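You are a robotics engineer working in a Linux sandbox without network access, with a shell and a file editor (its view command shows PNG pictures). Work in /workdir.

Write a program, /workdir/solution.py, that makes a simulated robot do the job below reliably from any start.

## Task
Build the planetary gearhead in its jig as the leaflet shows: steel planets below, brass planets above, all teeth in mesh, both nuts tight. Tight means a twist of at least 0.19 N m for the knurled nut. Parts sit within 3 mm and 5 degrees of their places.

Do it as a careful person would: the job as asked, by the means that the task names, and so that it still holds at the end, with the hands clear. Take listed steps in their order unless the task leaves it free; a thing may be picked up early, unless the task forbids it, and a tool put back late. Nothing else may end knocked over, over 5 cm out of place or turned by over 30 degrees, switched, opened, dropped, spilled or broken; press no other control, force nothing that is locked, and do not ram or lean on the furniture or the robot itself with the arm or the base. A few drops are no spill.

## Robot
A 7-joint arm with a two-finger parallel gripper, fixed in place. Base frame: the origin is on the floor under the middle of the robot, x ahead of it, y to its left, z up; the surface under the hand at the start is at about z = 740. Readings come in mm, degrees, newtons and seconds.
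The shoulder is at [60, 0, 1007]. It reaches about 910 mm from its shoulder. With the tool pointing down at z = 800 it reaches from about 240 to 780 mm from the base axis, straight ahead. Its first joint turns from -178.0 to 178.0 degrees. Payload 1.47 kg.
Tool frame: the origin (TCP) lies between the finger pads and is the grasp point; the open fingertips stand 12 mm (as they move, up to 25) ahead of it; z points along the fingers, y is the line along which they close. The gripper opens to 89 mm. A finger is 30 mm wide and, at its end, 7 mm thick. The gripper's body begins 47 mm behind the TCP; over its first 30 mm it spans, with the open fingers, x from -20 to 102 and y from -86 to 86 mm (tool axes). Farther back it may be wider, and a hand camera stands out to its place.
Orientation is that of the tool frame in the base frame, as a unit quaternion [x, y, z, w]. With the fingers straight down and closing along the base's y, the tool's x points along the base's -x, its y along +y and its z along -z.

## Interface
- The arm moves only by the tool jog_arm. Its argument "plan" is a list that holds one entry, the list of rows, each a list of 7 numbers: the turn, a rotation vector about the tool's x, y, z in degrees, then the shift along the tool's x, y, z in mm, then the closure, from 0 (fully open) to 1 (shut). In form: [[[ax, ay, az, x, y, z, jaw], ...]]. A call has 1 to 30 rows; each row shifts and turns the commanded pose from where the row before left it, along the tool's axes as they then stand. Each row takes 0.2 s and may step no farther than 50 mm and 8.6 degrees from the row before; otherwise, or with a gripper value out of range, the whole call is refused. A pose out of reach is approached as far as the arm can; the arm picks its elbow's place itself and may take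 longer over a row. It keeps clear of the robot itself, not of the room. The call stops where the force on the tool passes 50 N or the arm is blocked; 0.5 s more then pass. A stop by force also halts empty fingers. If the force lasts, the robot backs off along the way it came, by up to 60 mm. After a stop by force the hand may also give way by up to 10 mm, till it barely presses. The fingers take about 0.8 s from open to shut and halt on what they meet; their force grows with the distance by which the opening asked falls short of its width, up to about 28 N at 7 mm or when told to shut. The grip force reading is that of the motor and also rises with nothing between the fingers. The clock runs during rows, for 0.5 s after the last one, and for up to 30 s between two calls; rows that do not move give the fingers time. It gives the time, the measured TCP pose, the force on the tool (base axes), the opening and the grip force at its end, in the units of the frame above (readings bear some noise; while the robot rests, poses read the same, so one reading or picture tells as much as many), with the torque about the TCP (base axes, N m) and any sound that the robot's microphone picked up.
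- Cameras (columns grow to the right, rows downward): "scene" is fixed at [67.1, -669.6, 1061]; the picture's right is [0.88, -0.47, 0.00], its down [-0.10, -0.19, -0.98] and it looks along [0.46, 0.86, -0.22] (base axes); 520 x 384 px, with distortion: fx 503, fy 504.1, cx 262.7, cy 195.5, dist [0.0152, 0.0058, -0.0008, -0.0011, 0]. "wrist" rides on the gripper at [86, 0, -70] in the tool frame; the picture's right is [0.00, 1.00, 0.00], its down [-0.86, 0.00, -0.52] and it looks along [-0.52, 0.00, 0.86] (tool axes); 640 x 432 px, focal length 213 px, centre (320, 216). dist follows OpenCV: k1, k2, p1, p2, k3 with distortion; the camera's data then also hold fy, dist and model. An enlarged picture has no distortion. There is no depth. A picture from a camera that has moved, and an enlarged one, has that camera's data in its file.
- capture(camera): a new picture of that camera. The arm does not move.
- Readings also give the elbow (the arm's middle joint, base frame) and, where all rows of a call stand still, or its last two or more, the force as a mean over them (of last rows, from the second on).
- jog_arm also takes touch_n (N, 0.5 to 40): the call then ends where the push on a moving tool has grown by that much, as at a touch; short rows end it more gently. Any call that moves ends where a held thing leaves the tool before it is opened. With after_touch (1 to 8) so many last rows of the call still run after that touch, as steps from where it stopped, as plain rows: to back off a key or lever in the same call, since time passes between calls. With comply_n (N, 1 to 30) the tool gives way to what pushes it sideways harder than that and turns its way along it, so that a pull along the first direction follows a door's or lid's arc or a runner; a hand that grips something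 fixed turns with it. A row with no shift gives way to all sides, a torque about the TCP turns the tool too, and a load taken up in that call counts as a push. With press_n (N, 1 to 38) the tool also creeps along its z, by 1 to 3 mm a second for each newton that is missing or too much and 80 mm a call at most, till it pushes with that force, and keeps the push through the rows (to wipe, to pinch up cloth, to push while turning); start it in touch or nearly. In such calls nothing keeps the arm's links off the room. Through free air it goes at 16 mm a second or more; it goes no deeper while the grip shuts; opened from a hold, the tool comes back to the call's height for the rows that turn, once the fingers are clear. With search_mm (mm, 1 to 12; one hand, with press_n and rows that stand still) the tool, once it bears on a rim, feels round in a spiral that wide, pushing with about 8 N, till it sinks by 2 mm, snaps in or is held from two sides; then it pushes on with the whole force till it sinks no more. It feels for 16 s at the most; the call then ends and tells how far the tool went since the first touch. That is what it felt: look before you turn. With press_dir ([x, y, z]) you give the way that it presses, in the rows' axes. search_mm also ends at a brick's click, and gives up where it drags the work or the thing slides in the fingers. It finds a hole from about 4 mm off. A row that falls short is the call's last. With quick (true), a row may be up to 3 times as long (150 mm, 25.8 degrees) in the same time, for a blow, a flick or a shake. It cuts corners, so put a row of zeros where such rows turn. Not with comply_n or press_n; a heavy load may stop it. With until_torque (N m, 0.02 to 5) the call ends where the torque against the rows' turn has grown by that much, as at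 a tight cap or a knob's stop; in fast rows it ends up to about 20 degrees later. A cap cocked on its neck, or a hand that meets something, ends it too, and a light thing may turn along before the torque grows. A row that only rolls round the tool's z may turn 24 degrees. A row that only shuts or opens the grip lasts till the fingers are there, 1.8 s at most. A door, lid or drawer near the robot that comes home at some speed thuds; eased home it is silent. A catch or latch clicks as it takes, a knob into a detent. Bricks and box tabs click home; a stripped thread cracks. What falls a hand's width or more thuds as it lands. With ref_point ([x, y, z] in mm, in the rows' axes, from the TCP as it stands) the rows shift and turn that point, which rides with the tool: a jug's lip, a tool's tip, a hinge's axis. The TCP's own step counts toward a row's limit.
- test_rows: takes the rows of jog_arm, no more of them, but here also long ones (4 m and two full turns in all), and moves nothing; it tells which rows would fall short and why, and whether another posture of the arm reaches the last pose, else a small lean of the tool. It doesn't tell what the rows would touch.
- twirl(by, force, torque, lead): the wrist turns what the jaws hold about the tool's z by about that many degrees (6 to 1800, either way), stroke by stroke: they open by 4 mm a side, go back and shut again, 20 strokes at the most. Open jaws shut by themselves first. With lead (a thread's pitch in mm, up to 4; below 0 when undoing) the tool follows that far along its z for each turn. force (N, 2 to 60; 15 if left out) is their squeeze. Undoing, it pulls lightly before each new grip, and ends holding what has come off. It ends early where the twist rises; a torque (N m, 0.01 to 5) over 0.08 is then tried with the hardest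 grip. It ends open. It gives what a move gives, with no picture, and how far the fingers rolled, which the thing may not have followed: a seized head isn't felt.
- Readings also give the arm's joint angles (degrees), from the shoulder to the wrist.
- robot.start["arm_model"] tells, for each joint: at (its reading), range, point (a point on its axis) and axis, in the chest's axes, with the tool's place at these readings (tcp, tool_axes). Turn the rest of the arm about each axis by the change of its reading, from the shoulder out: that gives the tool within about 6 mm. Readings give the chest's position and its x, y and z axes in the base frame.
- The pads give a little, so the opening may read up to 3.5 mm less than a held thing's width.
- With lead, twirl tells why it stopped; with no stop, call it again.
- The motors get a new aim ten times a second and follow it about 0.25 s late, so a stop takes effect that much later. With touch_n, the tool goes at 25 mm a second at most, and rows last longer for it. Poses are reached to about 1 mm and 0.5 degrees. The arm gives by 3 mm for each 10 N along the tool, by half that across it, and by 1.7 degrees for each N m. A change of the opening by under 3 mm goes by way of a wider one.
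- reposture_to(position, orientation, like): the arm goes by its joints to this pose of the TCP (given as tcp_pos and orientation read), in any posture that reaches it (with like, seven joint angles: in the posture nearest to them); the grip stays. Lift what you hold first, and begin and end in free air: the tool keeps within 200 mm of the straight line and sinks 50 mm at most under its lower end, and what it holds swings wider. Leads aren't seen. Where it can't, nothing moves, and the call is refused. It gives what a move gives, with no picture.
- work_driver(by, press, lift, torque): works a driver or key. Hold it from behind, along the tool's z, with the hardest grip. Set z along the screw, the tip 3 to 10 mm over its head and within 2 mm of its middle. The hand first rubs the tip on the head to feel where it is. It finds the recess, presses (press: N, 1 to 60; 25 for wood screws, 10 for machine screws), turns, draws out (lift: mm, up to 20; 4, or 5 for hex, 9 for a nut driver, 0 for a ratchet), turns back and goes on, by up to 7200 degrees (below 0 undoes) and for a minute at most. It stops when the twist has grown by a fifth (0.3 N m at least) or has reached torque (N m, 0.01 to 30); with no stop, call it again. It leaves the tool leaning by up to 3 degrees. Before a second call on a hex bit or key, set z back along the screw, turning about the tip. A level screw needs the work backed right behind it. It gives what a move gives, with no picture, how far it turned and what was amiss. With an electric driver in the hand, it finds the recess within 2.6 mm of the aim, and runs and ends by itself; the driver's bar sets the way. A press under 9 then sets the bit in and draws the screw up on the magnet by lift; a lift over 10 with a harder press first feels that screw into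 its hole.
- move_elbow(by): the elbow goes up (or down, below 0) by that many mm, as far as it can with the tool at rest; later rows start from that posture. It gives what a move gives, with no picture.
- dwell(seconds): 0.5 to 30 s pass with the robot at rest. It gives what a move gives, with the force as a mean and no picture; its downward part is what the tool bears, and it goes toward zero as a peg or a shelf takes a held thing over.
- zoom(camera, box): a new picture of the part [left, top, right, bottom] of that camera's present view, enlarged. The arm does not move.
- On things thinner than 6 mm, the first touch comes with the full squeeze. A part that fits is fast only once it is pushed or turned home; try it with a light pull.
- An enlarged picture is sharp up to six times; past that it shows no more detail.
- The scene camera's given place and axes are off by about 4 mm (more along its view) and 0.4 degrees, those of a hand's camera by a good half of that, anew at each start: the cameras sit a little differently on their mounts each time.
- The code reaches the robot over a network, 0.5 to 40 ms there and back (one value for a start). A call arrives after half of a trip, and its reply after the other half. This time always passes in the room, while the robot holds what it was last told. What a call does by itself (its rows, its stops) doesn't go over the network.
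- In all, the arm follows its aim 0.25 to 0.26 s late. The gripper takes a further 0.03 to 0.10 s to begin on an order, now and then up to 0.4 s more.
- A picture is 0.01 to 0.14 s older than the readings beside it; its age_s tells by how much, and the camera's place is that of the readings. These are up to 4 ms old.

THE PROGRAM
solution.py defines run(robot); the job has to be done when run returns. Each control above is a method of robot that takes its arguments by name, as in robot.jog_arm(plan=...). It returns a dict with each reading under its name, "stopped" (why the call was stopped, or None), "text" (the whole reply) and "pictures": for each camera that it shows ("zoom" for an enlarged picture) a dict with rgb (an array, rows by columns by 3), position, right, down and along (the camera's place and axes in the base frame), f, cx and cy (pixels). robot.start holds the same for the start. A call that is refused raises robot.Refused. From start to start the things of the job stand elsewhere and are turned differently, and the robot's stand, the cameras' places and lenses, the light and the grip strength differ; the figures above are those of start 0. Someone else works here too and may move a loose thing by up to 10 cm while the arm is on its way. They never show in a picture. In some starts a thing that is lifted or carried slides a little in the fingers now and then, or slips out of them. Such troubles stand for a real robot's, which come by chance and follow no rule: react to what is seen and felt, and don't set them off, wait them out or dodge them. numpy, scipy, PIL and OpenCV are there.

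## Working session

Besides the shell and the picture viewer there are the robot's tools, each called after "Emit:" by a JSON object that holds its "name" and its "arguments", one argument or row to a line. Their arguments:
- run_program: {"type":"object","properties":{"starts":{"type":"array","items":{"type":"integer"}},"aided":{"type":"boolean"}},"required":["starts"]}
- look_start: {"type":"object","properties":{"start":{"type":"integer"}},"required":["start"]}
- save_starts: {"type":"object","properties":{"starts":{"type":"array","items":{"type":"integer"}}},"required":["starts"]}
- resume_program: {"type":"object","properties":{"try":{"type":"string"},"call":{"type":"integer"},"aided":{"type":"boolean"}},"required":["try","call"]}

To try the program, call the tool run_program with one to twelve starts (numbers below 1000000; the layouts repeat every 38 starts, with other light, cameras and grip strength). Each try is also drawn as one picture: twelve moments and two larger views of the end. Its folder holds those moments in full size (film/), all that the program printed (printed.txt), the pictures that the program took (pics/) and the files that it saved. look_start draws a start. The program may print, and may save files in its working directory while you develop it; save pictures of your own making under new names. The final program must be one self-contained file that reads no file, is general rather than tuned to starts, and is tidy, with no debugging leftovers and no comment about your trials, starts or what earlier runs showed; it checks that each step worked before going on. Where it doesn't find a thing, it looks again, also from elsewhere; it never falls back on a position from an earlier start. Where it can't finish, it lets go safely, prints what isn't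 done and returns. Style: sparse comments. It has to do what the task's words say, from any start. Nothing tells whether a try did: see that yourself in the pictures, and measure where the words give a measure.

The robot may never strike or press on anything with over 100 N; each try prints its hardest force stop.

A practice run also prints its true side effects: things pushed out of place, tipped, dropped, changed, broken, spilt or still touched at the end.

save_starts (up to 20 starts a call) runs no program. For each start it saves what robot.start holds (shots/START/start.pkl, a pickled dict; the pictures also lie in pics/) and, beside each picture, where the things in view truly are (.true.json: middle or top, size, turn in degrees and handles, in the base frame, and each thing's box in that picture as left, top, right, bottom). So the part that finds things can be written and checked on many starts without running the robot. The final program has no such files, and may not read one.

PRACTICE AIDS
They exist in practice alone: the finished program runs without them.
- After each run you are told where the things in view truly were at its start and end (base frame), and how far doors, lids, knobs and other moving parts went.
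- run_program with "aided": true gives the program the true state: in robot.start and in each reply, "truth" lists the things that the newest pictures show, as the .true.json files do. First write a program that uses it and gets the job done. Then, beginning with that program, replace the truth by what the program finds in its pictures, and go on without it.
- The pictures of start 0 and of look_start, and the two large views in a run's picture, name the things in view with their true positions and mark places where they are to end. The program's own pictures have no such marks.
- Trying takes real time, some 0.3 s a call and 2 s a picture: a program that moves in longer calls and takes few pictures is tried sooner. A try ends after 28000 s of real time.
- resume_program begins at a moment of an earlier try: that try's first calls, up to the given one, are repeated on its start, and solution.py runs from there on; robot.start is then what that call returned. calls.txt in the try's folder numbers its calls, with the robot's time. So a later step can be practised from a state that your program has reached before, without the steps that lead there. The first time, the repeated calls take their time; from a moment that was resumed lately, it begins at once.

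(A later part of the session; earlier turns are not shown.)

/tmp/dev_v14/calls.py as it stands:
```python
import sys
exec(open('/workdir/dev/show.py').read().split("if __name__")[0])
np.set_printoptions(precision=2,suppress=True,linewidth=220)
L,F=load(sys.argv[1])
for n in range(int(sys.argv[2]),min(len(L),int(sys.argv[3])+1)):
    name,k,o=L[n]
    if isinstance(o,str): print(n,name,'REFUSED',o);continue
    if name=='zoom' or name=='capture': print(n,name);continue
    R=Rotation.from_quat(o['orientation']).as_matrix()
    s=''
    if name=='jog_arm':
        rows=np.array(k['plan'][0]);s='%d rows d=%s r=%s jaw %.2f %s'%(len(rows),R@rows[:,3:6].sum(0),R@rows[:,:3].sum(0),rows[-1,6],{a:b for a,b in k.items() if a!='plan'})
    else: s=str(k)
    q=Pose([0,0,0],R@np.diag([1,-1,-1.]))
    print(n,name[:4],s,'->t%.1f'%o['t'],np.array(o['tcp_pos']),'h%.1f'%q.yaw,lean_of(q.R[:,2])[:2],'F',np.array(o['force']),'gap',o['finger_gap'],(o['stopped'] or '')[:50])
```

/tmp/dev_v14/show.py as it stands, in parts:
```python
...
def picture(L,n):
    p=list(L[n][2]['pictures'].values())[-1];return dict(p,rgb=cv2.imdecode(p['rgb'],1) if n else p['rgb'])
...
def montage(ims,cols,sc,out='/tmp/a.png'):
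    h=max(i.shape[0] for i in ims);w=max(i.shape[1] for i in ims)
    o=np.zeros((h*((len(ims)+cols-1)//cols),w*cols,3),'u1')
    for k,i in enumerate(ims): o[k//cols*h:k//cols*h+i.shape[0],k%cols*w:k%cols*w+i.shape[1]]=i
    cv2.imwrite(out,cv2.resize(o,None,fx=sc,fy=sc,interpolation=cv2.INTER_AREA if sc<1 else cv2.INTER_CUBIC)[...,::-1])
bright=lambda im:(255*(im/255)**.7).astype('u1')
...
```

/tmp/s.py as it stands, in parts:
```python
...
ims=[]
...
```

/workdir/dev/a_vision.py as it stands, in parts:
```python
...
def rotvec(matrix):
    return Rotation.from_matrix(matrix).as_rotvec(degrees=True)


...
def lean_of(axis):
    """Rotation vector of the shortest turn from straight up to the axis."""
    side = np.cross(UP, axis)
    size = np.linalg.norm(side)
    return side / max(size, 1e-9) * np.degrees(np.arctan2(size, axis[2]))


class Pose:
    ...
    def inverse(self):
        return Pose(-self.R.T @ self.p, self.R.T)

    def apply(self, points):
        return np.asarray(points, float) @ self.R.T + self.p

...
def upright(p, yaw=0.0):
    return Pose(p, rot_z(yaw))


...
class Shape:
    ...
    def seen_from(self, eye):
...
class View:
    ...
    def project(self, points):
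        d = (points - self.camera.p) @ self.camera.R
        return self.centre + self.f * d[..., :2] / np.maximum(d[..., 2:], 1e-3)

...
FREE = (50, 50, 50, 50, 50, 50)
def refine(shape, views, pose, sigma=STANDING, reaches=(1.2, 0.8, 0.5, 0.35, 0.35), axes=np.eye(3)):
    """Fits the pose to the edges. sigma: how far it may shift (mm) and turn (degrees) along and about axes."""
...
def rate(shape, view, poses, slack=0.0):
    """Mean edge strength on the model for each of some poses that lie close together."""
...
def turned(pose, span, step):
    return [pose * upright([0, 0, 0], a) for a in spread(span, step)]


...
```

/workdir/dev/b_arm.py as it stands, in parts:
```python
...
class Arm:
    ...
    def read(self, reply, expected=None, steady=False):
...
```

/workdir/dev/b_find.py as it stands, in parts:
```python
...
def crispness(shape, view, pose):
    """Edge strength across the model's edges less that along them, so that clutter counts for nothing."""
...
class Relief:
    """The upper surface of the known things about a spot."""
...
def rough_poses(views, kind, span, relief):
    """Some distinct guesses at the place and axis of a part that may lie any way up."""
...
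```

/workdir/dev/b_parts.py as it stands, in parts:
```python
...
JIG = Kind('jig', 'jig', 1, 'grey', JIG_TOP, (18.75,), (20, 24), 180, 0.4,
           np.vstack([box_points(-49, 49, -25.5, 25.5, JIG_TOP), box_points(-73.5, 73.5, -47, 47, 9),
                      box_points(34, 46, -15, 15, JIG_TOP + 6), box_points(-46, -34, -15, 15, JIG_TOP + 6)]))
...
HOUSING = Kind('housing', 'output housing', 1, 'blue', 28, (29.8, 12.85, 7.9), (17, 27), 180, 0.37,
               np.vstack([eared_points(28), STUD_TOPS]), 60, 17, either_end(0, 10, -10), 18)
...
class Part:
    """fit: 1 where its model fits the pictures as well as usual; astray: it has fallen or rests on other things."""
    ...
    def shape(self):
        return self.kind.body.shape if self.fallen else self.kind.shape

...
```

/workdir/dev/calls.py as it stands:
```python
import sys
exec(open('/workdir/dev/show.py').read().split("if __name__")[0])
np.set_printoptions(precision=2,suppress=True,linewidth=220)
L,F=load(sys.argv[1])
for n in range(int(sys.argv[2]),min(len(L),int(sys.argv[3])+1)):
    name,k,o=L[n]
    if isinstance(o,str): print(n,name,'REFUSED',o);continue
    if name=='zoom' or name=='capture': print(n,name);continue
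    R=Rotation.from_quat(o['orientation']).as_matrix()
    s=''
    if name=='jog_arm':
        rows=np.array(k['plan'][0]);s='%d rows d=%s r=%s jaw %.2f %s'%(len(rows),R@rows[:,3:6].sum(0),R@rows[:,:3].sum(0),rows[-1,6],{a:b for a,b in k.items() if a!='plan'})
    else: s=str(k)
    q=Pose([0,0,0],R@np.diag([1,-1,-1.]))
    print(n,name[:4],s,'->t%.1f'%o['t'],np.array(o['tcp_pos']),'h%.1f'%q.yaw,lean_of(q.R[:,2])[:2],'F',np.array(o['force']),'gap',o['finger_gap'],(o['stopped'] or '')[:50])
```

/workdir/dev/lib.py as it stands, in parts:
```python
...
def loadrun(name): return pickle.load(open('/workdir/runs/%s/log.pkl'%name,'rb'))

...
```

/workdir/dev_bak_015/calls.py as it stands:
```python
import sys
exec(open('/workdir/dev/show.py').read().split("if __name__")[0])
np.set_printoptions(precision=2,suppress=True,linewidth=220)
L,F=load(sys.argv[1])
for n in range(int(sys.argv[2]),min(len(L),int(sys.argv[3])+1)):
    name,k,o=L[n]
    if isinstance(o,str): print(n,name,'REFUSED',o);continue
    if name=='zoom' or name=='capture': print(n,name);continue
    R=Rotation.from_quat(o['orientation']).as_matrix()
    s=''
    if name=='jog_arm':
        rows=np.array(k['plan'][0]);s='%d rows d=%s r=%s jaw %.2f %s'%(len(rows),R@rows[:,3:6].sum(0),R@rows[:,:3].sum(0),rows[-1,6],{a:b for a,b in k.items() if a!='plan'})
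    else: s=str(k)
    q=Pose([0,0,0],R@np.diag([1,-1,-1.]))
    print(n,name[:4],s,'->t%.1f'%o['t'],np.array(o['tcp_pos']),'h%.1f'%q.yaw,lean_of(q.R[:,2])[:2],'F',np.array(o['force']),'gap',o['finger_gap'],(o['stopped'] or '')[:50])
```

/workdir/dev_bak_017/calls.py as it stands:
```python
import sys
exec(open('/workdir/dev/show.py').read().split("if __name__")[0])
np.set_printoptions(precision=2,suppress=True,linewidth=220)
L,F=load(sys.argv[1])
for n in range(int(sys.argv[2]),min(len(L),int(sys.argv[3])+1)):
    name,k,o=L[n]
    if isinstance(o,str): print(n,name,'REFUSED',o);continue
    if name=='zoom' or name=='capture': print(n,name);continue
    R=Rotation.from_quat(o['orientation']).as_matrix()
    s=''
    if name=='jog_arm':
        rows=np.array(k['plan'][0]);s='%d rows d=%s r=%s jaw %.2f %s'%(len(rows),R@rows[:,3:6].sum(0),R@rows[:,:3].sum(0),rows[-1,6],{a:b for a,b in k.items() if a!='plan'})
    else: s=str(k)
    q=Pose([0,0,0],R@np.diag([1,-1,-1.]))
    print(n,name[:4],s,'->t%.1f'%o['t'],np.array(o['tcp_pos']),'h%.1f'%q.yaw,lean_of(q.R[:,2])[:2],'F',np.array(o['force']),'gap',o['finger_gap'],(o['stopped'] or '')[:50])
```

```bash
cd /workdir; head -24 runs/018_start10/printed.txt | cut -c1-250; python3 dev/calls.py 018_start10 40 66 | cut -c1-260
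```

```text
[23] unwound [-47.2, -5.8, -1.4, 112.8, -0.1, 73.0, -93.6]
[39] jig [589.21  51.24 740.29] -90.01 [-0.38 -2.27  0.92 -0.05 -0.23  0.2 ] 28 0.12
[39] stock 16 ['steel'] ste 1.36 nut 1.13 sta 1.10 rin 1.04 bra 1.03 bra 1.00 cov 1.00 rin 0.94 mid 0.88 hou 0.84 out 0.81 bra 0.80 sun 0.80 nut 0.78 ste 0.71 ste 0.62
[39] DROPS {'steel': ['jig', 0, 'jig'], 'sun': ['jig'], 'brass': [0, 0, 'jig']}
[43] stock 16 [] hou 1.24
[43] plan housing inf inf -10 0 0
[43] make room housing 0.08 28.37 [ 3.8  -7.04  0.  ] [ 32.97 -10.35  67.62] (np.float64(7.999999999999998), np.float64(0.0), np.float64(76.37501130736221)) 5
[45] before housing [728.86 373.95 740.29] [0.25 0.39 0.  ] 0.27 fit 1.27
[48] gripped [-0.34 -0.18 -0.19] 5.2 [-0.07 -0.7   0.16]
[49] hold housing [-0.23  0.21  0.01] 1.28
[53] set down [ 1.16 -1.64 14.98] [392.3  285.36 816.6 ] 42.13 [ 5.3  -5.86  0.  ] [-7.8, 3.5, 47.7, 141.7, -4.9, 28.1, 1.3]
[57] stock 15 [] sun 0.99
[59] set down [ 0.16  0.31 15.18] [373.5 275.  816.6] 35.57 [ 4.6  -6.43  0.  ] [-7.3, -1.5, 48.8, 145.7, 0.5, 27.5, 5.5]
[63] stock 15 [] sun 1.31
[65] set down [ 0.87 -0.47 15.47] [369.2  279.28 816.6 ] 27.54 [ 3.65 -7.01  0.  ] [-11.5, -1.9, 54.1, 145.7, -1.6, 27.7, 16.5]
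[69] stock 15 [] sun 1.19
[72] TRUTH set down housing [([288.0, 231.0, 770.0], 90)]
[74] unwound [48.2, -5.5, 2.0, 112.7, 0.0, 72.8, 22.5]
[78] stock 15 ['housing'] 
[100] stock 15 ['housing', 'steel'] sun 0.94 ste 1.32 sta 1.12 rin 1.09 cov 1.07 nut 1.03 bra 0.92 bra 0.90 rin 0.88 mid 0.81 bra 0.74 out 0.72 nut 0.71 ste 0.61 ste 0.58
[102] unwound [-40.7, -5.4, -0.5, 112.7, 0.0, 72.8, 93.8]
[110] scan housing [603.47 -59.77 752.  ] 43.11
[114] unwound [49.6, -5.3, 2.1, 112.8, 0.3, 72.4, 87.8]
[120] scan housing [295.65 231.92 752.  ] 43.11
40 jog_ 12 rows d=[ -2.62 339.81  28.25] r=[  0.05 -19.99  -0.  ] jaw 0.00 {} ->t81.2 [633.3 388.4 922. ] h-90.1 [0. 0.] F [ 0.2  0.2 -0.4] gap 88.9 
41 zoom
42 jog_ 5 rows d=[ 27.94 -42.78  -1.58] r=[0.   0.   0.02] jaw 0.00 {} ->t82.8 [661.2 345.7 920.2] h-90.1 [0. 0.] F [ 0.4 -0.9 -0.2] gap 88.9 
43 zoom
44 jog_ 19 rows d=[ 19.51  20.11 -49.12] r=[ -7.22  -8.19 118.09] jaw 0.85 {} ->t90.0 [690.9 341.4 869.5] h28.5 [ 3.84 -6.71] F [ 0.2 -0.5  0.4] gap 13.1 
45 zoom
46 jog_ 6 rows d=[  3.46   0.53 -27.97] r=[-0.   -0.09  0.21] jaw 0.85 {'comply_n': 30.0} ->t91.9 [694.6 342.  840.9] h28.5 [ 3.84 -6.71] F [-0.2  0.8  0.5] gap 13.1 
47 jog_ 5 rows d=[  3.08   1.53 -24.5 ] r=[-0.   -0.09  0.02] jaw 0.85 {'comply_n': 30.0, 'touch_n': 5} ->t93.4 [697.3 343.6 817. ] h28.5 [ 3.59 -7.13] F [0.  0.2 0.5] gap 13.1 
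48 jog_ 2 rows d=[0. 0. 0.] r=[0. 0. 0.] jaw 1.00 {} ->t94.7 [697.2 343.4 816.6] h28.5 [ 3.59 -7.13] F [-0.2 -0.6  0.2] gap 5.2 
49 zoom
50 jog_ 2 rows d=[ 0.01  0.07 15.  ] r=[0. 0. 0.] jaw 1.00 {'comply_n': 30} ->t95.9 [696.8 343.5 831.6] h28.5 [ 3.45 -7.05] F [ 0.2  1.2 -2.3] gap 5.2 
51 jog_ 2 rows d=[-0.02 -0.08 15.  ] r=[0. 0. 0.] jaw 1.00 {'comply_n': 30} ->t96.8 [697.1 343.6 847.3] h28.5 [ 3.95 -7.16] F [ 0.4  0.1 -2.1] gap 5.2 
52 jog_ 22 rows d=[-292.94  -98.41   -1.1 ] r=[-0.03  0.16 13.57] jaw 1.00 {} ->t101.8 [394.  283.1 845.3] h42.4 [ 5.3  -6.06] F [ 1.2  0.8 -2.4] gap 5.2 
53 jog_ 10 rows d=[ -1.01   1.09 -38.59] r=[ 0.01  0.07 -0.09] jaw 1.00 {'comply_n': 30.0, 'touch_n': 3} ->t103.3 [394.1 282.6 831.7] h42.4 [ 5.26 -5.95] F [ 0.2 -0.2 -2.7] gap 5.2 stopped in row 6: the force on the tool changed by
54 jog_ 10 rows d=[ 32.45 -30.37 117.87] r=[-5.23  5.98 -0.05] jaw 1.00 {} ->t105.9 [423.4 249.2 949.1] h42.1 [-0.28 -0.23] F [-0.1  1.  -1.9] gap 5.2 
55 zoom
56 jog_ 8 rows d=[-73.99  80.68   0.86] r=[0.08 0.07 0.1 ] jaw 1.00 {} ->t108.1 [349.  329.1 948.3] h42.5 [0.21 0.08] F [ 0.6 -0.1 -2.3] gap 5.2 
57 zoom
58 jog_ 10 rows d=[  25.94  -53.61 -102.6 ] r=[ 4.92 -6.16 -6.86] jaw 1.00 {} ->t112.5 [374.5 275.4 848. ] h35.7 [ 4.47 -6.39] F [-0.5  0.7 -2.4] gap 5.2 
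59 jog_ 11 rows d=[ -0.38  -1.59 -41.27] r=[ 0.04 -0.01 -0.04] jaw 1.00 {'comply_n': 30.0, 'touch_n': 3} ->t114.2 [374.3 274.2 831.9] h35.6 [ 4.46 -6.4 ] F [-0.8 -0.5 -1.7] gap 5.2 stopped in row 6: the force on the tool changed by
60 jog_ 10 rows d=[ 28.39 -34.88 117.58] r=[-4.48  6.38 -0.  ] jaw 1.00 {} ->t116.7 [399.1 237.  948.9] h35.7 [ 0.04 -0.11] F [ 0.4 -0.6 -2.7] gap 5.2 
61 zoom
62 jog_ 8 rows d=[-63.76  89.36   0.57] r=[-0.01  0.03 -0.04] jaw 1.00 {} ->t118.9 [335.3 327.4 949.5] h35.7 [ 0.04 -0.11] F [ 0.1  0.5 -2. ] gap 5.2 
63 zoom
64 jog_ 10 rows d=[  35.68  -49.34 -102.26] r=[ 4.16 -6.7  -8.08] jaw 1.00 {} ->t123.2 [369.8 277.8 846.3] h27.7 [ 3.51 -7.05] F [ 1.2  0.1 -1.5] gap 5.2 
65 jog_ 10 rows d=[  0.13   0.3  -39.57] r=[ 0.05  0.01 -0.05] jaw 1.00 {'comply_n': 30.0, 'touch_n': 3} ->t124.8 [370.7 277.7 832.2] h27.6 [ 3.53 -7.16] F [-0.2  0.3  0.3] gap 5.2 stopped in row 6: the force on the tool changed by
66 jog_ 10 rows d=[ 24.11 -37.8  117.74] r=[-3.54  7.16 -0.03] jaw 1.00 {} ->t127.3 [390.8 237.7 949.7] h27.7 [-0.22 -0.05] F [-0.2  0.7 -1.9] gap 5.2 
```

```bash
cd /workdir; for s in 8 13 5; do echo == $s; grep "TROUBLE\|TRUTH\|scan\|make room" runs/018_start$s/printed.txt | sed 's/np.float64//g' | cut -c1-215; done
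```

```text
== 8
[82] TROUBLE Trouble('the output carrier slipped out of the fingers') 
[178] TRUTH dropped steel [([534.0, 66.0, 809.0], 0), ([625.0, 104.0, 746.0], 0), ([530.0, 37.0, 809.0], 0)]
[179] TROUBLE Trouble('the steel planet slipped out of the fingers') 
[198] make room ring 0.0 7.76 [-0.   -0.01  0.  ] [ 0.    0.   16.13] ((0.0), (0.0), (26.833060108555337)) 60
[212] TRUTH set down ring [([589.0, 237.0, 751.0], 0), ([703.0, -63.0, 751.0], 0)]
[402] make room cover 0.04 18.31 [ 1.26 -3.8   0.  ] [ 0.24 -0.   17.34] ((3.999999999999999), (0.0), (23.32865892735872)) 60
[416] TRUTH set down cover [([612.0, 283.0, 746.0], 0)]
[432] TRUTH dropped cover [([643.0, 45.0, 746.0], 180)]
[433] TROUBLE Trouble('the input cover slipped out of the fingers') 
[492] TRUTH dropped nut [([611.0, 128.0, 750.0], 180), ([768.0, -177.0, 750.0], 0)]
[493] TROUBLE Trouble('the knurled nut slipped out of the fingers') 
[510] scan nut [613.63 125.37 750.2 ] 14 | [611.92 126.65 749.96] tilt 179 fit 1.03
[510] make room nut 1.53 19.0 [-9.65 25.93  0.  ] [ 9.96  0.   17.89] ((62.0), (91.0), (12.080596131583514)) 24.6
[523] TRUTH set down nut [([667.0, 132.0, 753.0], 90), ([768.0, -177.0, 750.0], 0)]
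[537] scan nut [667.3  134.11 752.  ] 31.1 | [670.32 131.44 751.96] tilt 89 fit 0.74
[571] scan nut [666.58 129.95 752.  ] 31.1 | [667.77 130.2  753.59] tilt 89 fit 1.04
[571] make room nut 0.08 114.26 [-29.56 -13.32   0.  ] [-3.77  0.   22.35] ((56.99999999999999), (0.0), (25.3388128209498)) 24.6
[573] TROUBLE Trouble('the knurled nut is no longer where it was') 
[610] make room nut 0.08 -19.67 [-2.69 -7.53  0.  ] [ 0.14  0.   23.9 ] ((8.0), (0.0), (33.646309991834855)) 25
[623] TRUTH set down nut [([540.0, 90.0, 857.0], 0), ([659.0, -160.0, 750.0], 0)]
== 13
[43] make room housing 0.08 22.05 [ 3.01 -7.42  0.  ] [ -5.29 -40.    62.24] ((8.0), (0.0), (76.37501130736221)) 5
[56] TRUTH set down housing [([522.0, 414.0, 788.0], 0)]
[203] scan ring [320.15  17.16 752.  ] 42.23 | [318.95  18.51 750.85] tilt 0 fit 1.39 | [323.01  13.94 765.89] tilt 10 fit 0.48
[227] TROUBLE Trouble('the middle carrier is no longer where it was') 
[331] TRUTH dropped brass [([452.0, -50.0, 746.0], 180), ([524.0, -299.0, 746.0], 0), ([640.0, -332.0, 746.0], 0)]
[332] TROUBLE Trouble('the brass planet slipped out of the fingers') 
[391] TRUTH dropped brass [([531.0, 37.0, 829.0], 180), ([548.0, 155.0, 746.0], 180), ([640.0, -332.0, 746.0], 0)]
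[392] TROUBLE Trouble('the brass planet slipped out of the fingers') 
[442] TROUBLE Trouble('the brass planet slipped out of the fingers') 
[527] make room cover 0.52 52.99 [ 25.55 -19.25   0.  ] [-1.8  -0.   23.72] ((31.999999999999993), (0.0), (27.116225925670822)) 60
[537] TROUBLE Trouble('the input cover slipped out of the fingers') 
[587] TRUTH dropped nut [([578.0, -167.0, 750.0], 0), ([323.0, 31.0, 751.0], 56)]
[588] TROUBLE Trouble('the knurled nut slipped out of the fingers') 
[603] scan nut [327.44  31.8  752.  ] 31.1 | [322.76  31.91 751.89] tilt 56 fit 1.05
[603] make room nut 0.03 -73.92 [-0.15 -0.04  0.  ] [-9.77 -0.   15.35] ((57.0), (0.0), (26.558362983517156)) 24.6
[616] TRUTH set down nut [([578.0, -167.0, 750.0], 0), ([418.0, 36.0, 750.0], 0)]
[658] TRUTH dropped nut [([610.0, 43.0, 750.0], 180), ([540.0, 90.0, 857.0], 0)]
[659] TROUBLE Trouble('the knurled nut slipped out of the fingers') 
[676] scan nut [610.85  42.36 750.14] 14 | [609.59  44.11 749.9 ] tilt 179 fit 1.06
[676] make room nut 1.6 -2.39 [-0.18  3.57  0.  ] [-12.24  -0.    17.41] ((62.0), (115.00000000000003), (34.34790944897643)) 24.6
[689] TRUTH set down nut [([657.0, 75.0, 751.0], 56), ([540.0, 90.0, 857.0], 0)]
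[733] scan nut [656.74  73.84 752.  ] 31.1 | [655.85  75.92 751.77] tilt 56 fit 1.10
[733] make room nut 0.03 -74.47 [-0.27 -0.07  0.  ] [-9.77 -0.   15.35] ((56.99999999999999), (0.0), (26.55836298351715)) 24.6
[748] TRUTH set down nut [([657.0, 62.0, 750.0], 0), ([540.0, 90.0, 857.0], 0)]
== 5
[53] TROUBLE Trouble('the output housing slipped out of the fingers') 
[100] TRUTH dropped output [([404.0, -55.0, 756.0], 71)]
[101] TROUBLE Trouble('the output carrier slipped out of the fingers') 
[122] scan output [539.26 -49.51 785.15] 49.64
[132] scan output [405.26 -47.2  752.  ] 43.62 | [406.15 -59.07 754.01] tilt 70 fit 0.99 | [382.11 -24.83 768.34] tilt 109 fit 0.60
[132] make room output 0.46 131.69 [-19.06   2.13   0.  ] [-27.62  -0.    32.65] ((56.99999999999999), (0.0), (66.94620211564137)) 43.0
[145] TRUTH set down output [([421.0, -1.0, 772.0], 0)]
[237] make room ring 0.12 -20.37 [ -4.17 -11.25   0.  ] [ 0.98  0.   16.24] ((12.0), (0.0), (26.377807761126547)) 60
[250] TRUTH set down ring [([554.0, -466.0, 751.0], 0), ([581.0, -338.0, 751.0], 0)]
[291] TRUTH dropped middle [([459.0, 181.0, 758.0], 42)]
[292] TROUBLE Trouble('the middle carrier slipped out of the fingers') 
[305] scan middle [539.26 -49.51 785.15] 58.62
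[313] scan middle [452.96 171.55 752.  ] 36.63 | [454.52 183.06 754.01] tilt 41 fit 1.01
[313] make room middle 0.23 -3.18 [20.55 14.88 -0.  ] [ 6.74  0.   24.44] ((21.0), (0.0), (30.202607012577328)) 43.0
[326] TRUTH set down middle [([417.0, 258.0, 756.0], 0)]
[396] TROUBLE Trouble('the brass planet slipped out of the fingers') 
[409] scan brass [ 498.26 -168.13  752.  ] 27.64 | [ 496.22 -177.28  750.09] tilt 88 fit 1.04
[409] make room brass 0.48 -78.6 [28.22  5.69 -0.  ] [ 9. -0. 20.] ((62.0), (1.0000000000000284), (7.303814237435495)) 18.6
[422] TRUTH set down brass [([550.0, -63.0, 829.0], 0), ([426.0, -164.0, 746.0], 180)]
[446] TROUBLE Trouble('the brass planet slipped out of the fingers') 
[551] TRUTH dropped sun [([415.0, -57.0, 749.0], 101)]
[552] TROUBLE Trouble('the sun gear slipped out of the fingers') 
[567] scan sun [539.26 -49.51 785.15] 63.5 | [580.27 -47.72 769.42] tilt 35 fit 0.83 | [579.82 -18.96 760.49] tilt 39 fit 0.75 | [579.42 -41.74 759.3 ] tilt 36 fit 0.72 | [579.87 -30.86 759.44] tilt 34 fit 0.62
[577] scan sun [580.27 -47.72 769.42] 14 | [583.37 -34.35 766.86] tilt 35 fit 0.65 | [582.69 -58.17 763.27] tilt 22 fit 0.64 | [578.1  -46.69 757.3 ] tilt 138 fit 0.54
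[585] scan sun [579.82 -18.96 760.49] 14 | [581.12 -25.53 755.17] tilt 37 fit 0.63
[593] scan sun [579.42 -41.74 759.3 ] 14 | [579.91 -51.55 757.99] tilt 55 fit 0.66 | [582.71 -43.49 769.21] tilt 34 fit 0.60 | [580.23 -30.15 754.18] tilt 128 fit 0.57
[603] scan sun [416.59 -58.18 752.  ] 32.83 | [414.08 -57.12 749.91] tilt 99 fit 1.12 | [396.12 -61.04 750.66] tilt 77 fit 0.78 | [423.11 -67.82 747.87] tilt 100 fit 0.51
[603] make room sun 1.0 11.63 [ 1.15 -5.59  0.  ] [11.65  0.   19.32] ((62.0), (43.0), (16.660880287051214)) 18.6
[613] TROUBLE Trouble('the sun gear slipped out of the fingers') 
[626] scan sun [403.48 -61.32 752.  ] 32.83 | [382.72 -67.33 751.79] tilt 80 fit 0.90 | [400.11 -62.25 746.7 ] tilt 93 fit 0.89 | [409.99 -73.12 748.98] tilt 100 fit 0.55 | [404.36 -66.02 757.39] tilt 39 fit 0.53
[626] make room sun 0.93 -164.29 [ 1.56 -5.54  0.  ] [17.65  0.   14.68] ((62.0), (13.000000000000014), (8.797055111877055)) 18.6
[641] TRUTH set down sun [([412.0, -144.0, 756.0], 180)]
[662] scan sun [ 411.89 -143.38  756.25] 14 | [ 411.82 -146.64  756.19] tilt 166 fit 0.65
[662] make room sun 1.08 -87.15 [37.74  1.88 -0.  ] [ 0.96 -0.   22.63] ((62.0), (67.00000000000003), (24.499836381186363)) 18.6
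[676] TRUTH set down sun [([409.0, -152.0, 749.0], 100)]
[688] scan sun [ 409.07 -150.97  752.  ] 32.83 | [ 409.37 -152.47  748.46] tilt 97 fit 0.97 | [ 410.04 -149.12  759.27] tilt 44 fit 0.52
[688] make room sun 0.88 62.56 [-3.82  1.98  0.  ] [ 2.94  0.   20.47] ((62.0), (30.999999999999986), (25.3424404232994)) 18.6
[701] TRUTH set down sun [([403.0, -164.0, 757.0], 0)]
[743] TROUBLE Trouble('the input cover slipped out of the fingers') 
[764] scan cover [539.26 -49.51 785.15] 52.54
[798] scan cover [366.43 -81.19 752.  ] 41.35
[806] scan cover [714.3  -31.01 752.  ] 41.35 | [715.84 -28.29 745.08] tilt 179 fit 1.22
[806] make room cover 1.37 -122.73 [ 27.9  -18.13   0.  ] [12.57  0.   18.75] ((62.0), (85.00000000000003), (34.4077177283441)) 59.8
[820] TRUTH set down cover [([662.0, 77.0, 746.0], 180)]
[834] scan cover [663.54  74.76 752.  ] 41.35 | [661.48  77.56 745.79] tilt 179 fit 1.20 | [661.52  77.4  755.98] tilt 170 fit 0.71
[834] make room cover 1.36 60.98 [-29.67  15.49   0.  ] [12.57 -0.   18.75] ((62.0), (85.00000000000003), (35.37590261421662)) 59.8
[848] TRUTH set down cover [([682.0, 118.0, 746.0], 180)]
[862] scan cover [681.67 119.98 752.  ] 41.35 | [681.6  118.95 745.39] tilt 179 fit 1.22 | [682.23 118.   758.03] tilt 24 fit 0.50
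[862] make room cover 1.4 -115.94 [ 29.8  -14.55   0.  ] [12.57  0.   18.75] ((62.0), (85.00000000000003), (35.062763140691)) 59.8
[873] TROUBLE Trouble('the input cover slipped out of the fingers') 
[886] scan cover [683.06 116.04 752.  ] 41.35 | [682.12 118.47 745.45] tilt 178 fit 1.24 | [685.48 117.04 760.18] tilt 164 fit 0.53
[886] make room cover 1.42 -116.7 [ 23.5  -13.35   0.  ] [12.48  0.   18.81] ((62.0), (91.0), (35.30011584679668)) 59.8
[901] TRUTH set down cover [([653.0, 116.0, 746.0], 180)]
[915] scan cover [653.94 114.06 752.  ] 41.35 | [652.06 116.76 745.27] tilt 179 fit 1.20 | [651.99 115.21 759.5 ] tilt 144 fit 0.60
[915] make room cover 1.32 -42.43 [21.82 23.88 -0.  ] [12.57 -0.   16.75] ((62.0), (85.0), (33.596596957122664)) 59.8
[929] TRUTH set down cover [([687.0, 128.0, 747.0], 179)]
[941] scan cover [687.19 124.29 752.  ] 41.35 | [686.09 127.9  744.91] tilt 179 fit 1.19 | [690.82 127.4  759.28] tilt 168 fit 0.55
[941] make room cover 1.42 -116.09 [ 23.55 -12.36   0.  ] [12.48 -0.   18.81] ((62.0), (91.0), (38.55823167466169)) 59.8
[955] TRUTH set down cover [([663.0, 135.0, 777.0], 90)]
[969] scan cover [633.23  90.83 752.  ] 41.35 | [630.51  92.96 745.8 ] tilt 179 fit 1.19 | [630.82  92.88 756.48] tilt 171 fit 0.68
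[969] make room cover 1.31 -46.07 [27.61 26.59 -0.  ] [12.66 -0.   18.69] ((62.0), (78.99999999999997), (39.397223644590184)) 59.8
[984] TRUTH set down cover [([677.0, 102.0, 777.0], 96)]
[996] scan cover [687.94 116.29 752.  ] 41.35 | [685.63 111.08 770.33] tilt 90 fit 1.24
[996] make room cover 1.19 -51.81 [-35.08  -7.43   0.  ] [ 9.88 -0.   13.45] ((62.0), (61.000000000000014), (34.4008413143935)) 59.8
[1005] TROUBLE Trouble('the input cover slipped out of the fingers') 
[1018] scan cover [698.75  94.   752.  ] 41.35 | [696.43  96.46 745.38] tilt 179 fit 1.18 | [696.86  94.99 759.  ] tilt 29 fit 0.49
[1018] make room cover 1.37 -108.12 [ 31.09 -10.69   0.  ] [12.57  0.   18.75] ((62.0), (85.00000000000003), (34.15986888793091)) 59.8
[1031] TRUTH set down cover [([662.0, 78.0, 746.0], 180)]
[1045] scan cover [663.82  76.33 752.  ] 41.35 | [661.53  78.91 745.71] tilt 179 fit 1.20
[1045] make room cover 1.36 67.45 [-31.16  12.1    0.  ] [12.57  0.   18.75] ((62.0), (85.00000000000003), (31.856782157899755)) 59.8
[1060] TRUTH set down cover [([684.0, 112.0, 746.0], 180)]
[1074] scan cover [682.88 114.   752.  ] 41.35 | [682.91 112.63 745.32] tilt 179 fit 1.24 | [683.55 111.76 758.22] tilt 24 fit 0.51
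[1074] make room cover 1.41 140.95 [-16.69 -21.02   0.  ] [ 9.48  0.   18.81] ((62.0), (91.0), (39.09571889578906)) 59.8
[1088] TRUTH set down cover [([657.0, 99.0, 746.0], 180)]
[1102] scan cover [657.31 101.49 752.  ] 41.35 | [656.26  99.81 745.54] tilt 179 fit 1.25 | [657.08  98.55 758.9 ] tilt 19 fit 0.47
[1102] make room cover 1.33 52.52 [-20.89  16.37   0.  ] [12.48  0.   16.81] ((62.0), (91.0), (38.60266832887296)) 59.8
[1115] TRUTH set down cover [([679.0, 89.0, 778.0], 91)]
[1127] scan cover [713.55 130.68 752.  ] 41.35 | [714.39 129.99 745.29] tilt 179 fit 1.27
[1127] make room cover 1.33 119.03 [-29.14 -16.08   0.  ] [12.57 -0.   16.75] ((62.0), (85.0), (32.72822811860967)) 59.8
[1140] TRUTH set down cover [([650.0, 135.0, 746.0], 180)]
[1154] scan cover [650.21 136.42 752.  ] 41.35 | [649.05 135.16 745.44] tilt 179 fit 1.23
[1154] make room cover 1.33 58.07 [-23.14  14.15   0.  ] [12.48 -0.   16.81] ((62.0), (91.00000000000003), (38.61185330542634)) 59.8
[1169] TRUTH set down cover [([672.0, 121.0, 778.0], 90)]
[1169] TROUBLE Trouble('the input cover could not be gripped') 
[1184] scan cover [689.08 113.16 752.  ] 41.35 | [685.46 120.14 770.4 ] tilt 89 fit 1.21 | [707.88 115.81 769.76] tilt 99 fit 0.45
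[1184] make room cover 1.19 85.54 [33.51 13.29 -0.  ] [ 9.88  0.   13.45] ((62.0), (60.999999999999986), (34.28937993577882)) 59.8
[1197] TRUTH set down cover [([667.0, 106.0, 765.0], 44)]
[1261] scan nut [367.87 -77.76 752.  ] 31.1 | [362.75 -76.18 750.16] tilt 179 fit 1.06
[1261] make room nut 1.41 58.51 [-32.99  21.2    0.  ] [ 9.17 -0.   18.4 ] ((62.0), (79.0), (12.797084983046377)) 24.6
[1274] TRUTH set down nut [([410.0, -91.0, 753.0], 90), ([628.0, -242.0, 750.0], 0)]
[1286] scan nut [410.51 -88.93 752.  ] 31.1 | [409.02 -90.74 753.  ] tilt 93 fit 0.89
[1286] make room nut 0.1 76.35 [-29.5    7.16   0.  ] [-4.01  0.   21.94] ((62.0), (1.0), (23.959318919295153)) 24.6
[1299] TRUTH set down nut [([408.0, -93.0, 750.0], 0), ([628.0, -242.0, 750.0], 0)]
```

View /workdir/runs/018_start8/film.png

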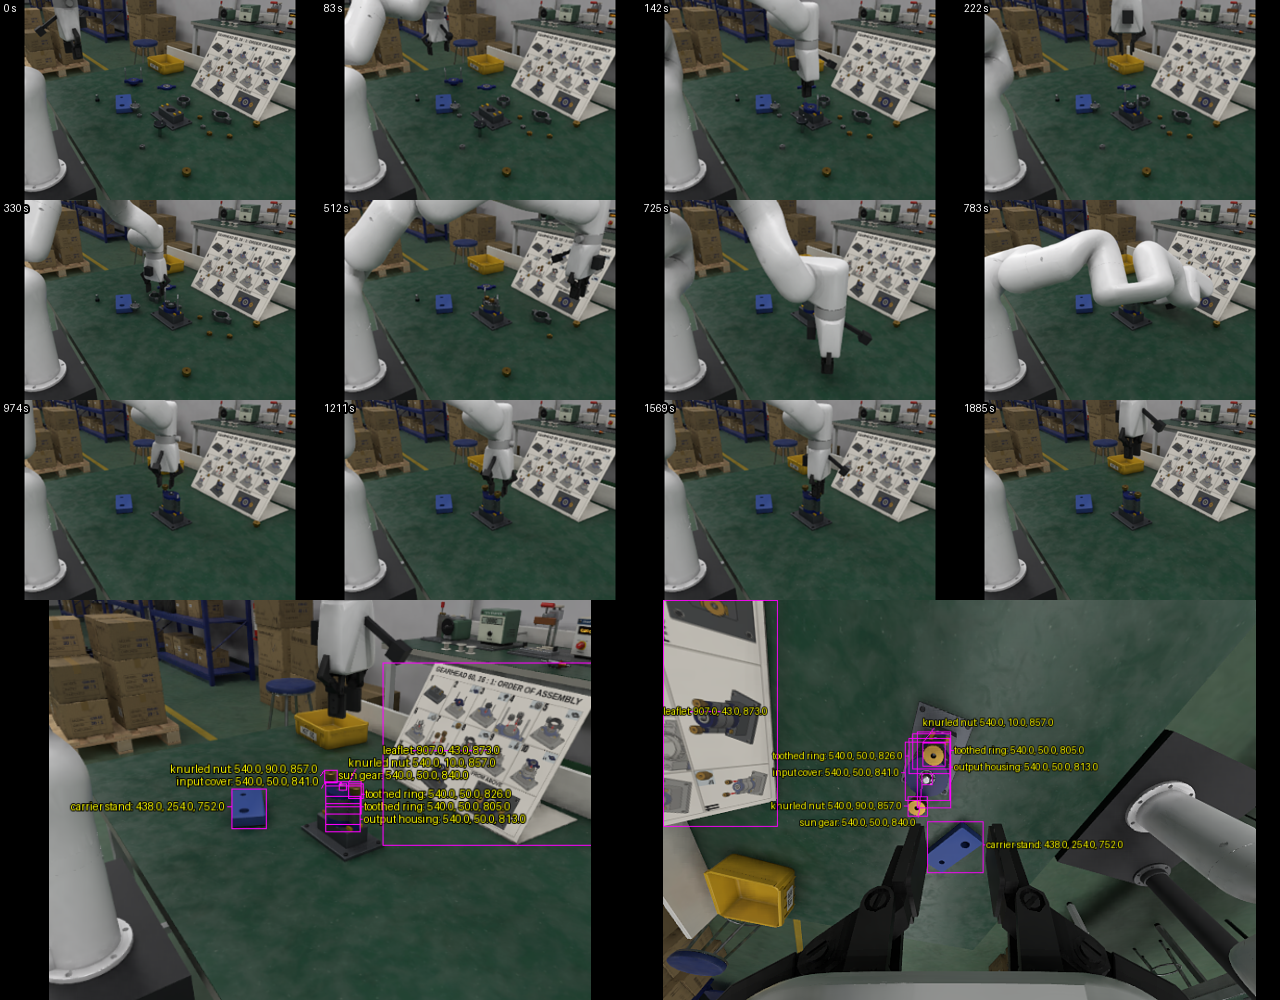

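```bash
cd /workdir; awk -F'[][]' '$2>=433 && $2<=470' runs/018_start8/printed.txt | cut -c1-170; grep "twirl" runs/018_start8/printed.txt | cut -c1-200; python3 dev/show.py 018_start8 4 0.8 398-402 418-427 435-446 452-462 >/dev/null; cp /tmp/a.png /tmp/b.png; python3 dev/show.py 018_start10 4 0.8 112-120
```

```text
[433] TROUBLE Trouble('the input cover slipped out of the fingers') 
[438] inspect cover [ 1.46 -0.86 -3.45] yaw -0.01 tilt 1.19 fit 0.0
[442] inspect cover [ 2.25 -2.03 -1.85] yaw -0.2 tilt 1.01 fit 0.0
[446] stock 4 ['cover'] cov 0.71
[450] stock 4 [] cov 0.83
[454] stock 4 [] cov 0.84
[454] plan cover 0.79 0.51 24 0 180
[456] before cover [643.92  44.16 741.48] [-0.4   0.44  0.  ] 0.1 fit 0.82
[459] gripped [ 0.16 -0.36  0.16] 60.4 [-0.07  0.21  0.1 ]
[460] hold cover [-0.3  -0.05 -0.01] 0.77
[463] hand cover [-0.07  0.06 -0.01] [-0.22 -0.14  0.07] crisp 1.05 gap 60.4
[464] above [-0.3  -0.42 -0.06] [-0.69 -0.71  0.  ]
[465] insert cover 21.34 [-0.29  0.35 21.34] [-0.1  1.  -2.3]  the force on the tool changed by
[466] press {'comply_n': 1} 9.84 [-0.59  0.25  9.84] [-0.74  0.64  1.42] 
[467] press {'comply_n': 1} 4.74 [-0.49  0.45  4.74] [-0.42 -0.24  3.45] 
[468] press {'comply_n': 1} -0.86 [-0.63  0.37 -0.86] [-0.38 -0.15  2.94] 
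[469] hand cover [-0.29 -0.02 -0.01] [-0.2  -0.2  -0.11] crisp 0.92 gap 60.4
[601] twirl [ 0.92 40.44 91.15] 37.9 ['fingers rolled: 1060.0', 'strokes: 7']
[603] twirl [ 1.02 40.14 86.85] 37.9 ['fingers rolled: 900.0', 'strokes: 6']
[604] twirl [ 0.72 39.74 86.25] 37.9 ['fingers rolled: 580.0', 'strokes: 8', 'stopped: it turns too hard, or the strokes slip, at about 0.24 N m']
[644] twirl [ -0.38 -39.76  89.26] 38.0 ['fingers rolled: 1050.0', 'strokes: 7']
[645] twirl [ -0.98 -39.86  87.66] 38.0 ['fingers rolled: 900.0', 'strokes: 6']
[646] twirl [ -1.38 -38.76  86.96] 38.0 ['fingers rolled: 455.0', 'strokes: 8']
[648] twirl [ -1.08 -40.46  86.86] 38.0 ['fingers rolled: 1000.0', 'strokes: 7']
[778] twirl [ -0.58 -39.37  85.96] 38.0 ['fingers rolled: 900.0', 'strokes: 6']
[845] twirl [ -0.88 -40.37  86.96] 37.8 ['fingers rolled: 370.0', 'strokes: 5', 'stopped: it turns too hard, or the strokes slip, at about 0.26 N m']
4
```

View /tmp/b.png

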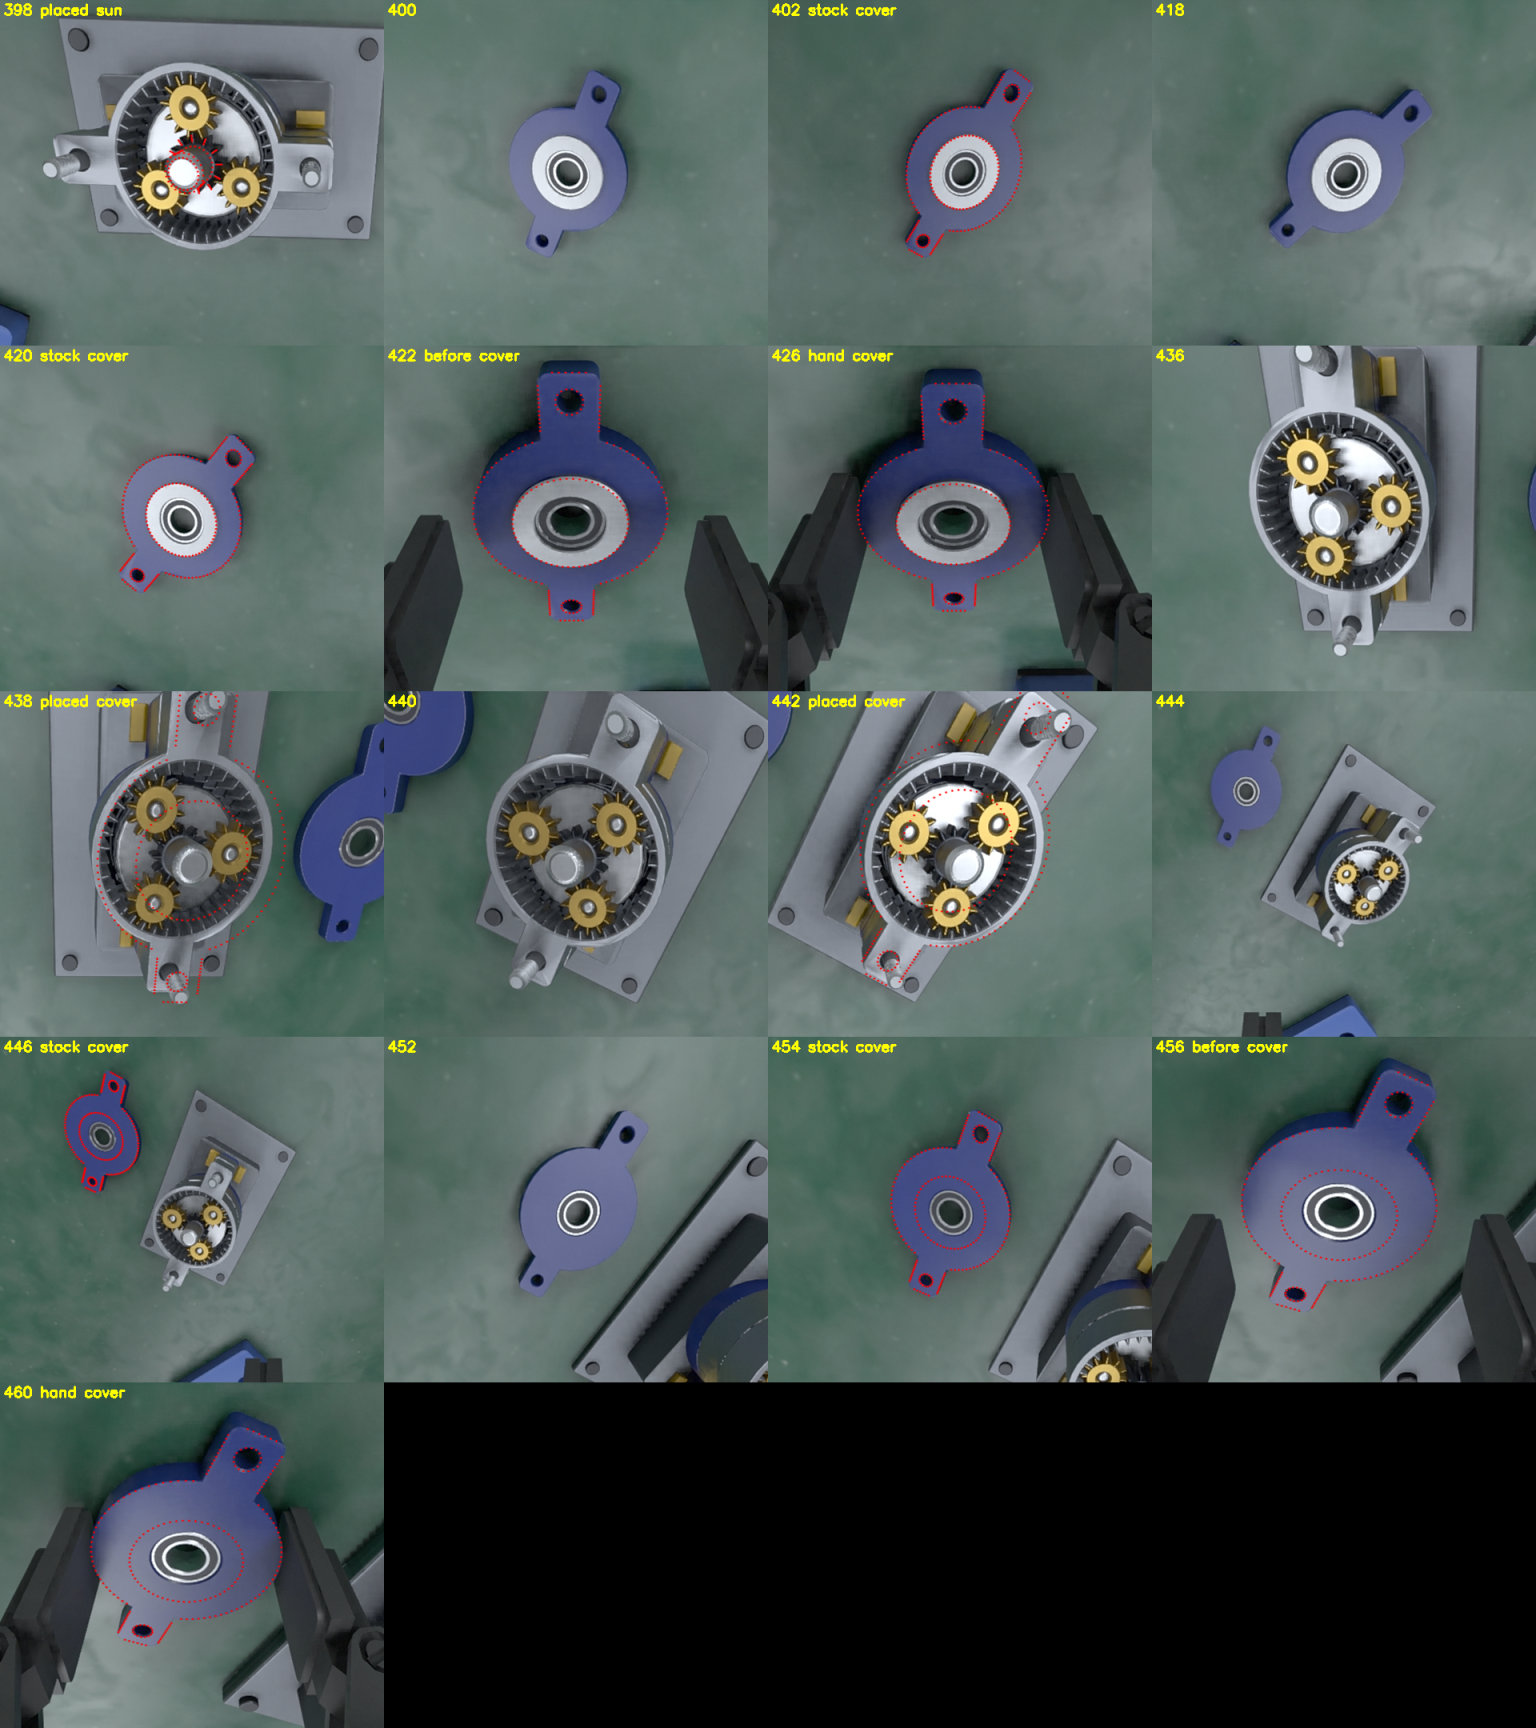

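View /tmp/a.png

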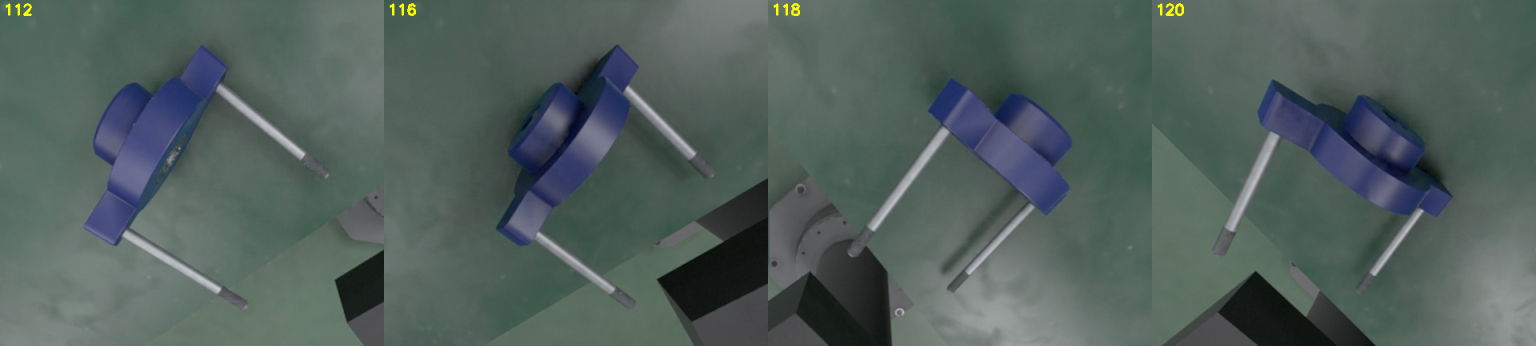

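```bash
cd /workdir; cat > /tmp/k.py <<'E'
exec(open('/workdir/dev/lib.py').read())
L,F=loadrun('018_start10')
f=[f for f in F if f[0]=='stock'][-1]
v0=View(picture(L,f[2]),np.zeros(6));m=v0.told.inverse()*Pose(f[3],f[4]);mount=np.r_[m.p,rotvec(m.R)]
views=[View(picture(L,n),mount) for n in (112,116,118,120)]
print([t for t in L[120][2]['truth'] if 'hous' in t['name']])
k=HOUSING;body=k.body;bench=740.29;spot=np.array([295.65,231.92,752])
R=Relief([Part(JIG,upright([589,51,bench],-90))],spot,bench)
P=rough_poses(views,k,30,R);out=[]
for pose in P:
    q=refine(body.lathe, views, pose, (9, 9, 4, 9, 9, 9), (3.0, 2.0, 1.2, 0.8))
    p=max(turned(q[0], k.period / 2, 3), key=lambda p: sum(rate(body.shape, v, [p], 0.3) for v in views))
    p,s=refine(body.shape, views, p, FREE, (1.2, 0.8, 0.5))
    c=np.mean([crispness(body.shape,v,p) for v in views])/.33;out.append((c,p))
    print(pose.apply(body.middle),lean_of(pose.R[:,2]),'->',q[0].apply(body.middle),lean_of(q[0].R[:,2]),'%.2f'%q[1],'%.2f'%c,p.apply(body.points)[:,2].min()-bench)
p=max(out,key=lambda o:o[0])[1];ims=[]
for v in views:
    im=bright(v.rgb)
    for q in v.project(p.apply(body.shape.seen_from(p.inverse().apply(v.camera.p))[0])): cv2.circle(im,tuple(int(x) for x in np.round(q*16)),12,(255,0,0),-1,cv2.LINE_AA,4)
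    ims.append(im[:,80:560])
montage(ims,4,0.9)
E
OMP_NUM_THREADS=2 timeout 500 python3 /tmp/k.py
```

```text
[{'name': 'output housing', 'centre': [290.0, 222.0, 770.0], 'size': [96.0, 60.0, 95.0], 'yaw': -73.0, 'tilt': 90, 'foot_top_z': [721.0, 819.0]}]
[285.65 201.92 769.82] [77.04 25.03 -0.  ] -> [286.85 202.55 770.91] [76.73 23.81 -0.  ] 0.26 0.67 -15.869753901951071
[273.65 243.92 769.82] [-77.04 -25.03   0.  ] -> [274.08 244.14 769.63] [-76.39 -24.71   0.  ] 0.07 0.17 -0.9420475798650614
[301.65 207.92 769.82] [80.   12.67 -0.  ] -> [301.1  207.55 767.2 ] [79.12 17.93 -0.  ] 0.09 0.26 -20.870887595549448
[269.65 239.92 783.82] [-77.04 -25.03   0.  ] -> [269.38 238.67 782.56] [-80.1  -27.99   0.  ] 0.07 0.21 12.505835408472876
[297.65 209.92 776.82] [77.04 25.03 -0.  ] -> [296.24 209.71 775.44] [77.64 23.76 -0.  ] 0.26 0.66 -11.943959730259394
[303.65 209.92 776.82] [80.   12.67 -0.  ] -> [302.87 209.27 775.89] [78.09 16.92 -0.  ] 0.10 0.25 -11.099709149483033
[265.65 243.92 768.73] [-69.91 -17.23   0.  ] -> [265.8  243.48 770.11] [-70.42 -18.59   0.  ] 0.11 0.41 -8.876981936933703
[281.65 207.92 766.93] [59.2  21.55 -0.  ] -> [281.29 208.12 767.97] [59.6  18.45 -0.  ] 0.18 0.34 -6.986401036267694
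[283.65 245.92 782.72] [-66.24 -28.22   0.  ] -> [283.47 245.91 782.16] [-67.22 -27.96   0.  ] 0.12 0.32 -3.7767123876031974
[273.65 245.92 773.93] [-54.56 -31.5    0.  ] -> [272.97 245.47 772.92] [-59.47 -28.48   0.  ] 0.10 0.36 -0.17259926526185154
[295.65 209.92 782.72] [68.29 22.8  -0.  ] -> [296.09 209.48 780.14] [71.42 23.6  -0.  ] 0.14 0.33 -2.452051691706629
[277.65 243.92 783.79] [-72.17 -36.77   0.  ] -> [277.95 243.7  783.51] [-72.14 -38.2    0.  ] 0.05 0.12 -4.311856480541678
[279.65 243.92 786.01] [-94.15 -30.59   0.  ] -> [280.86 244.35 786.95] [-96.11 -29.76   0.  ] 0.19 0.38 -10.074581359029594
```

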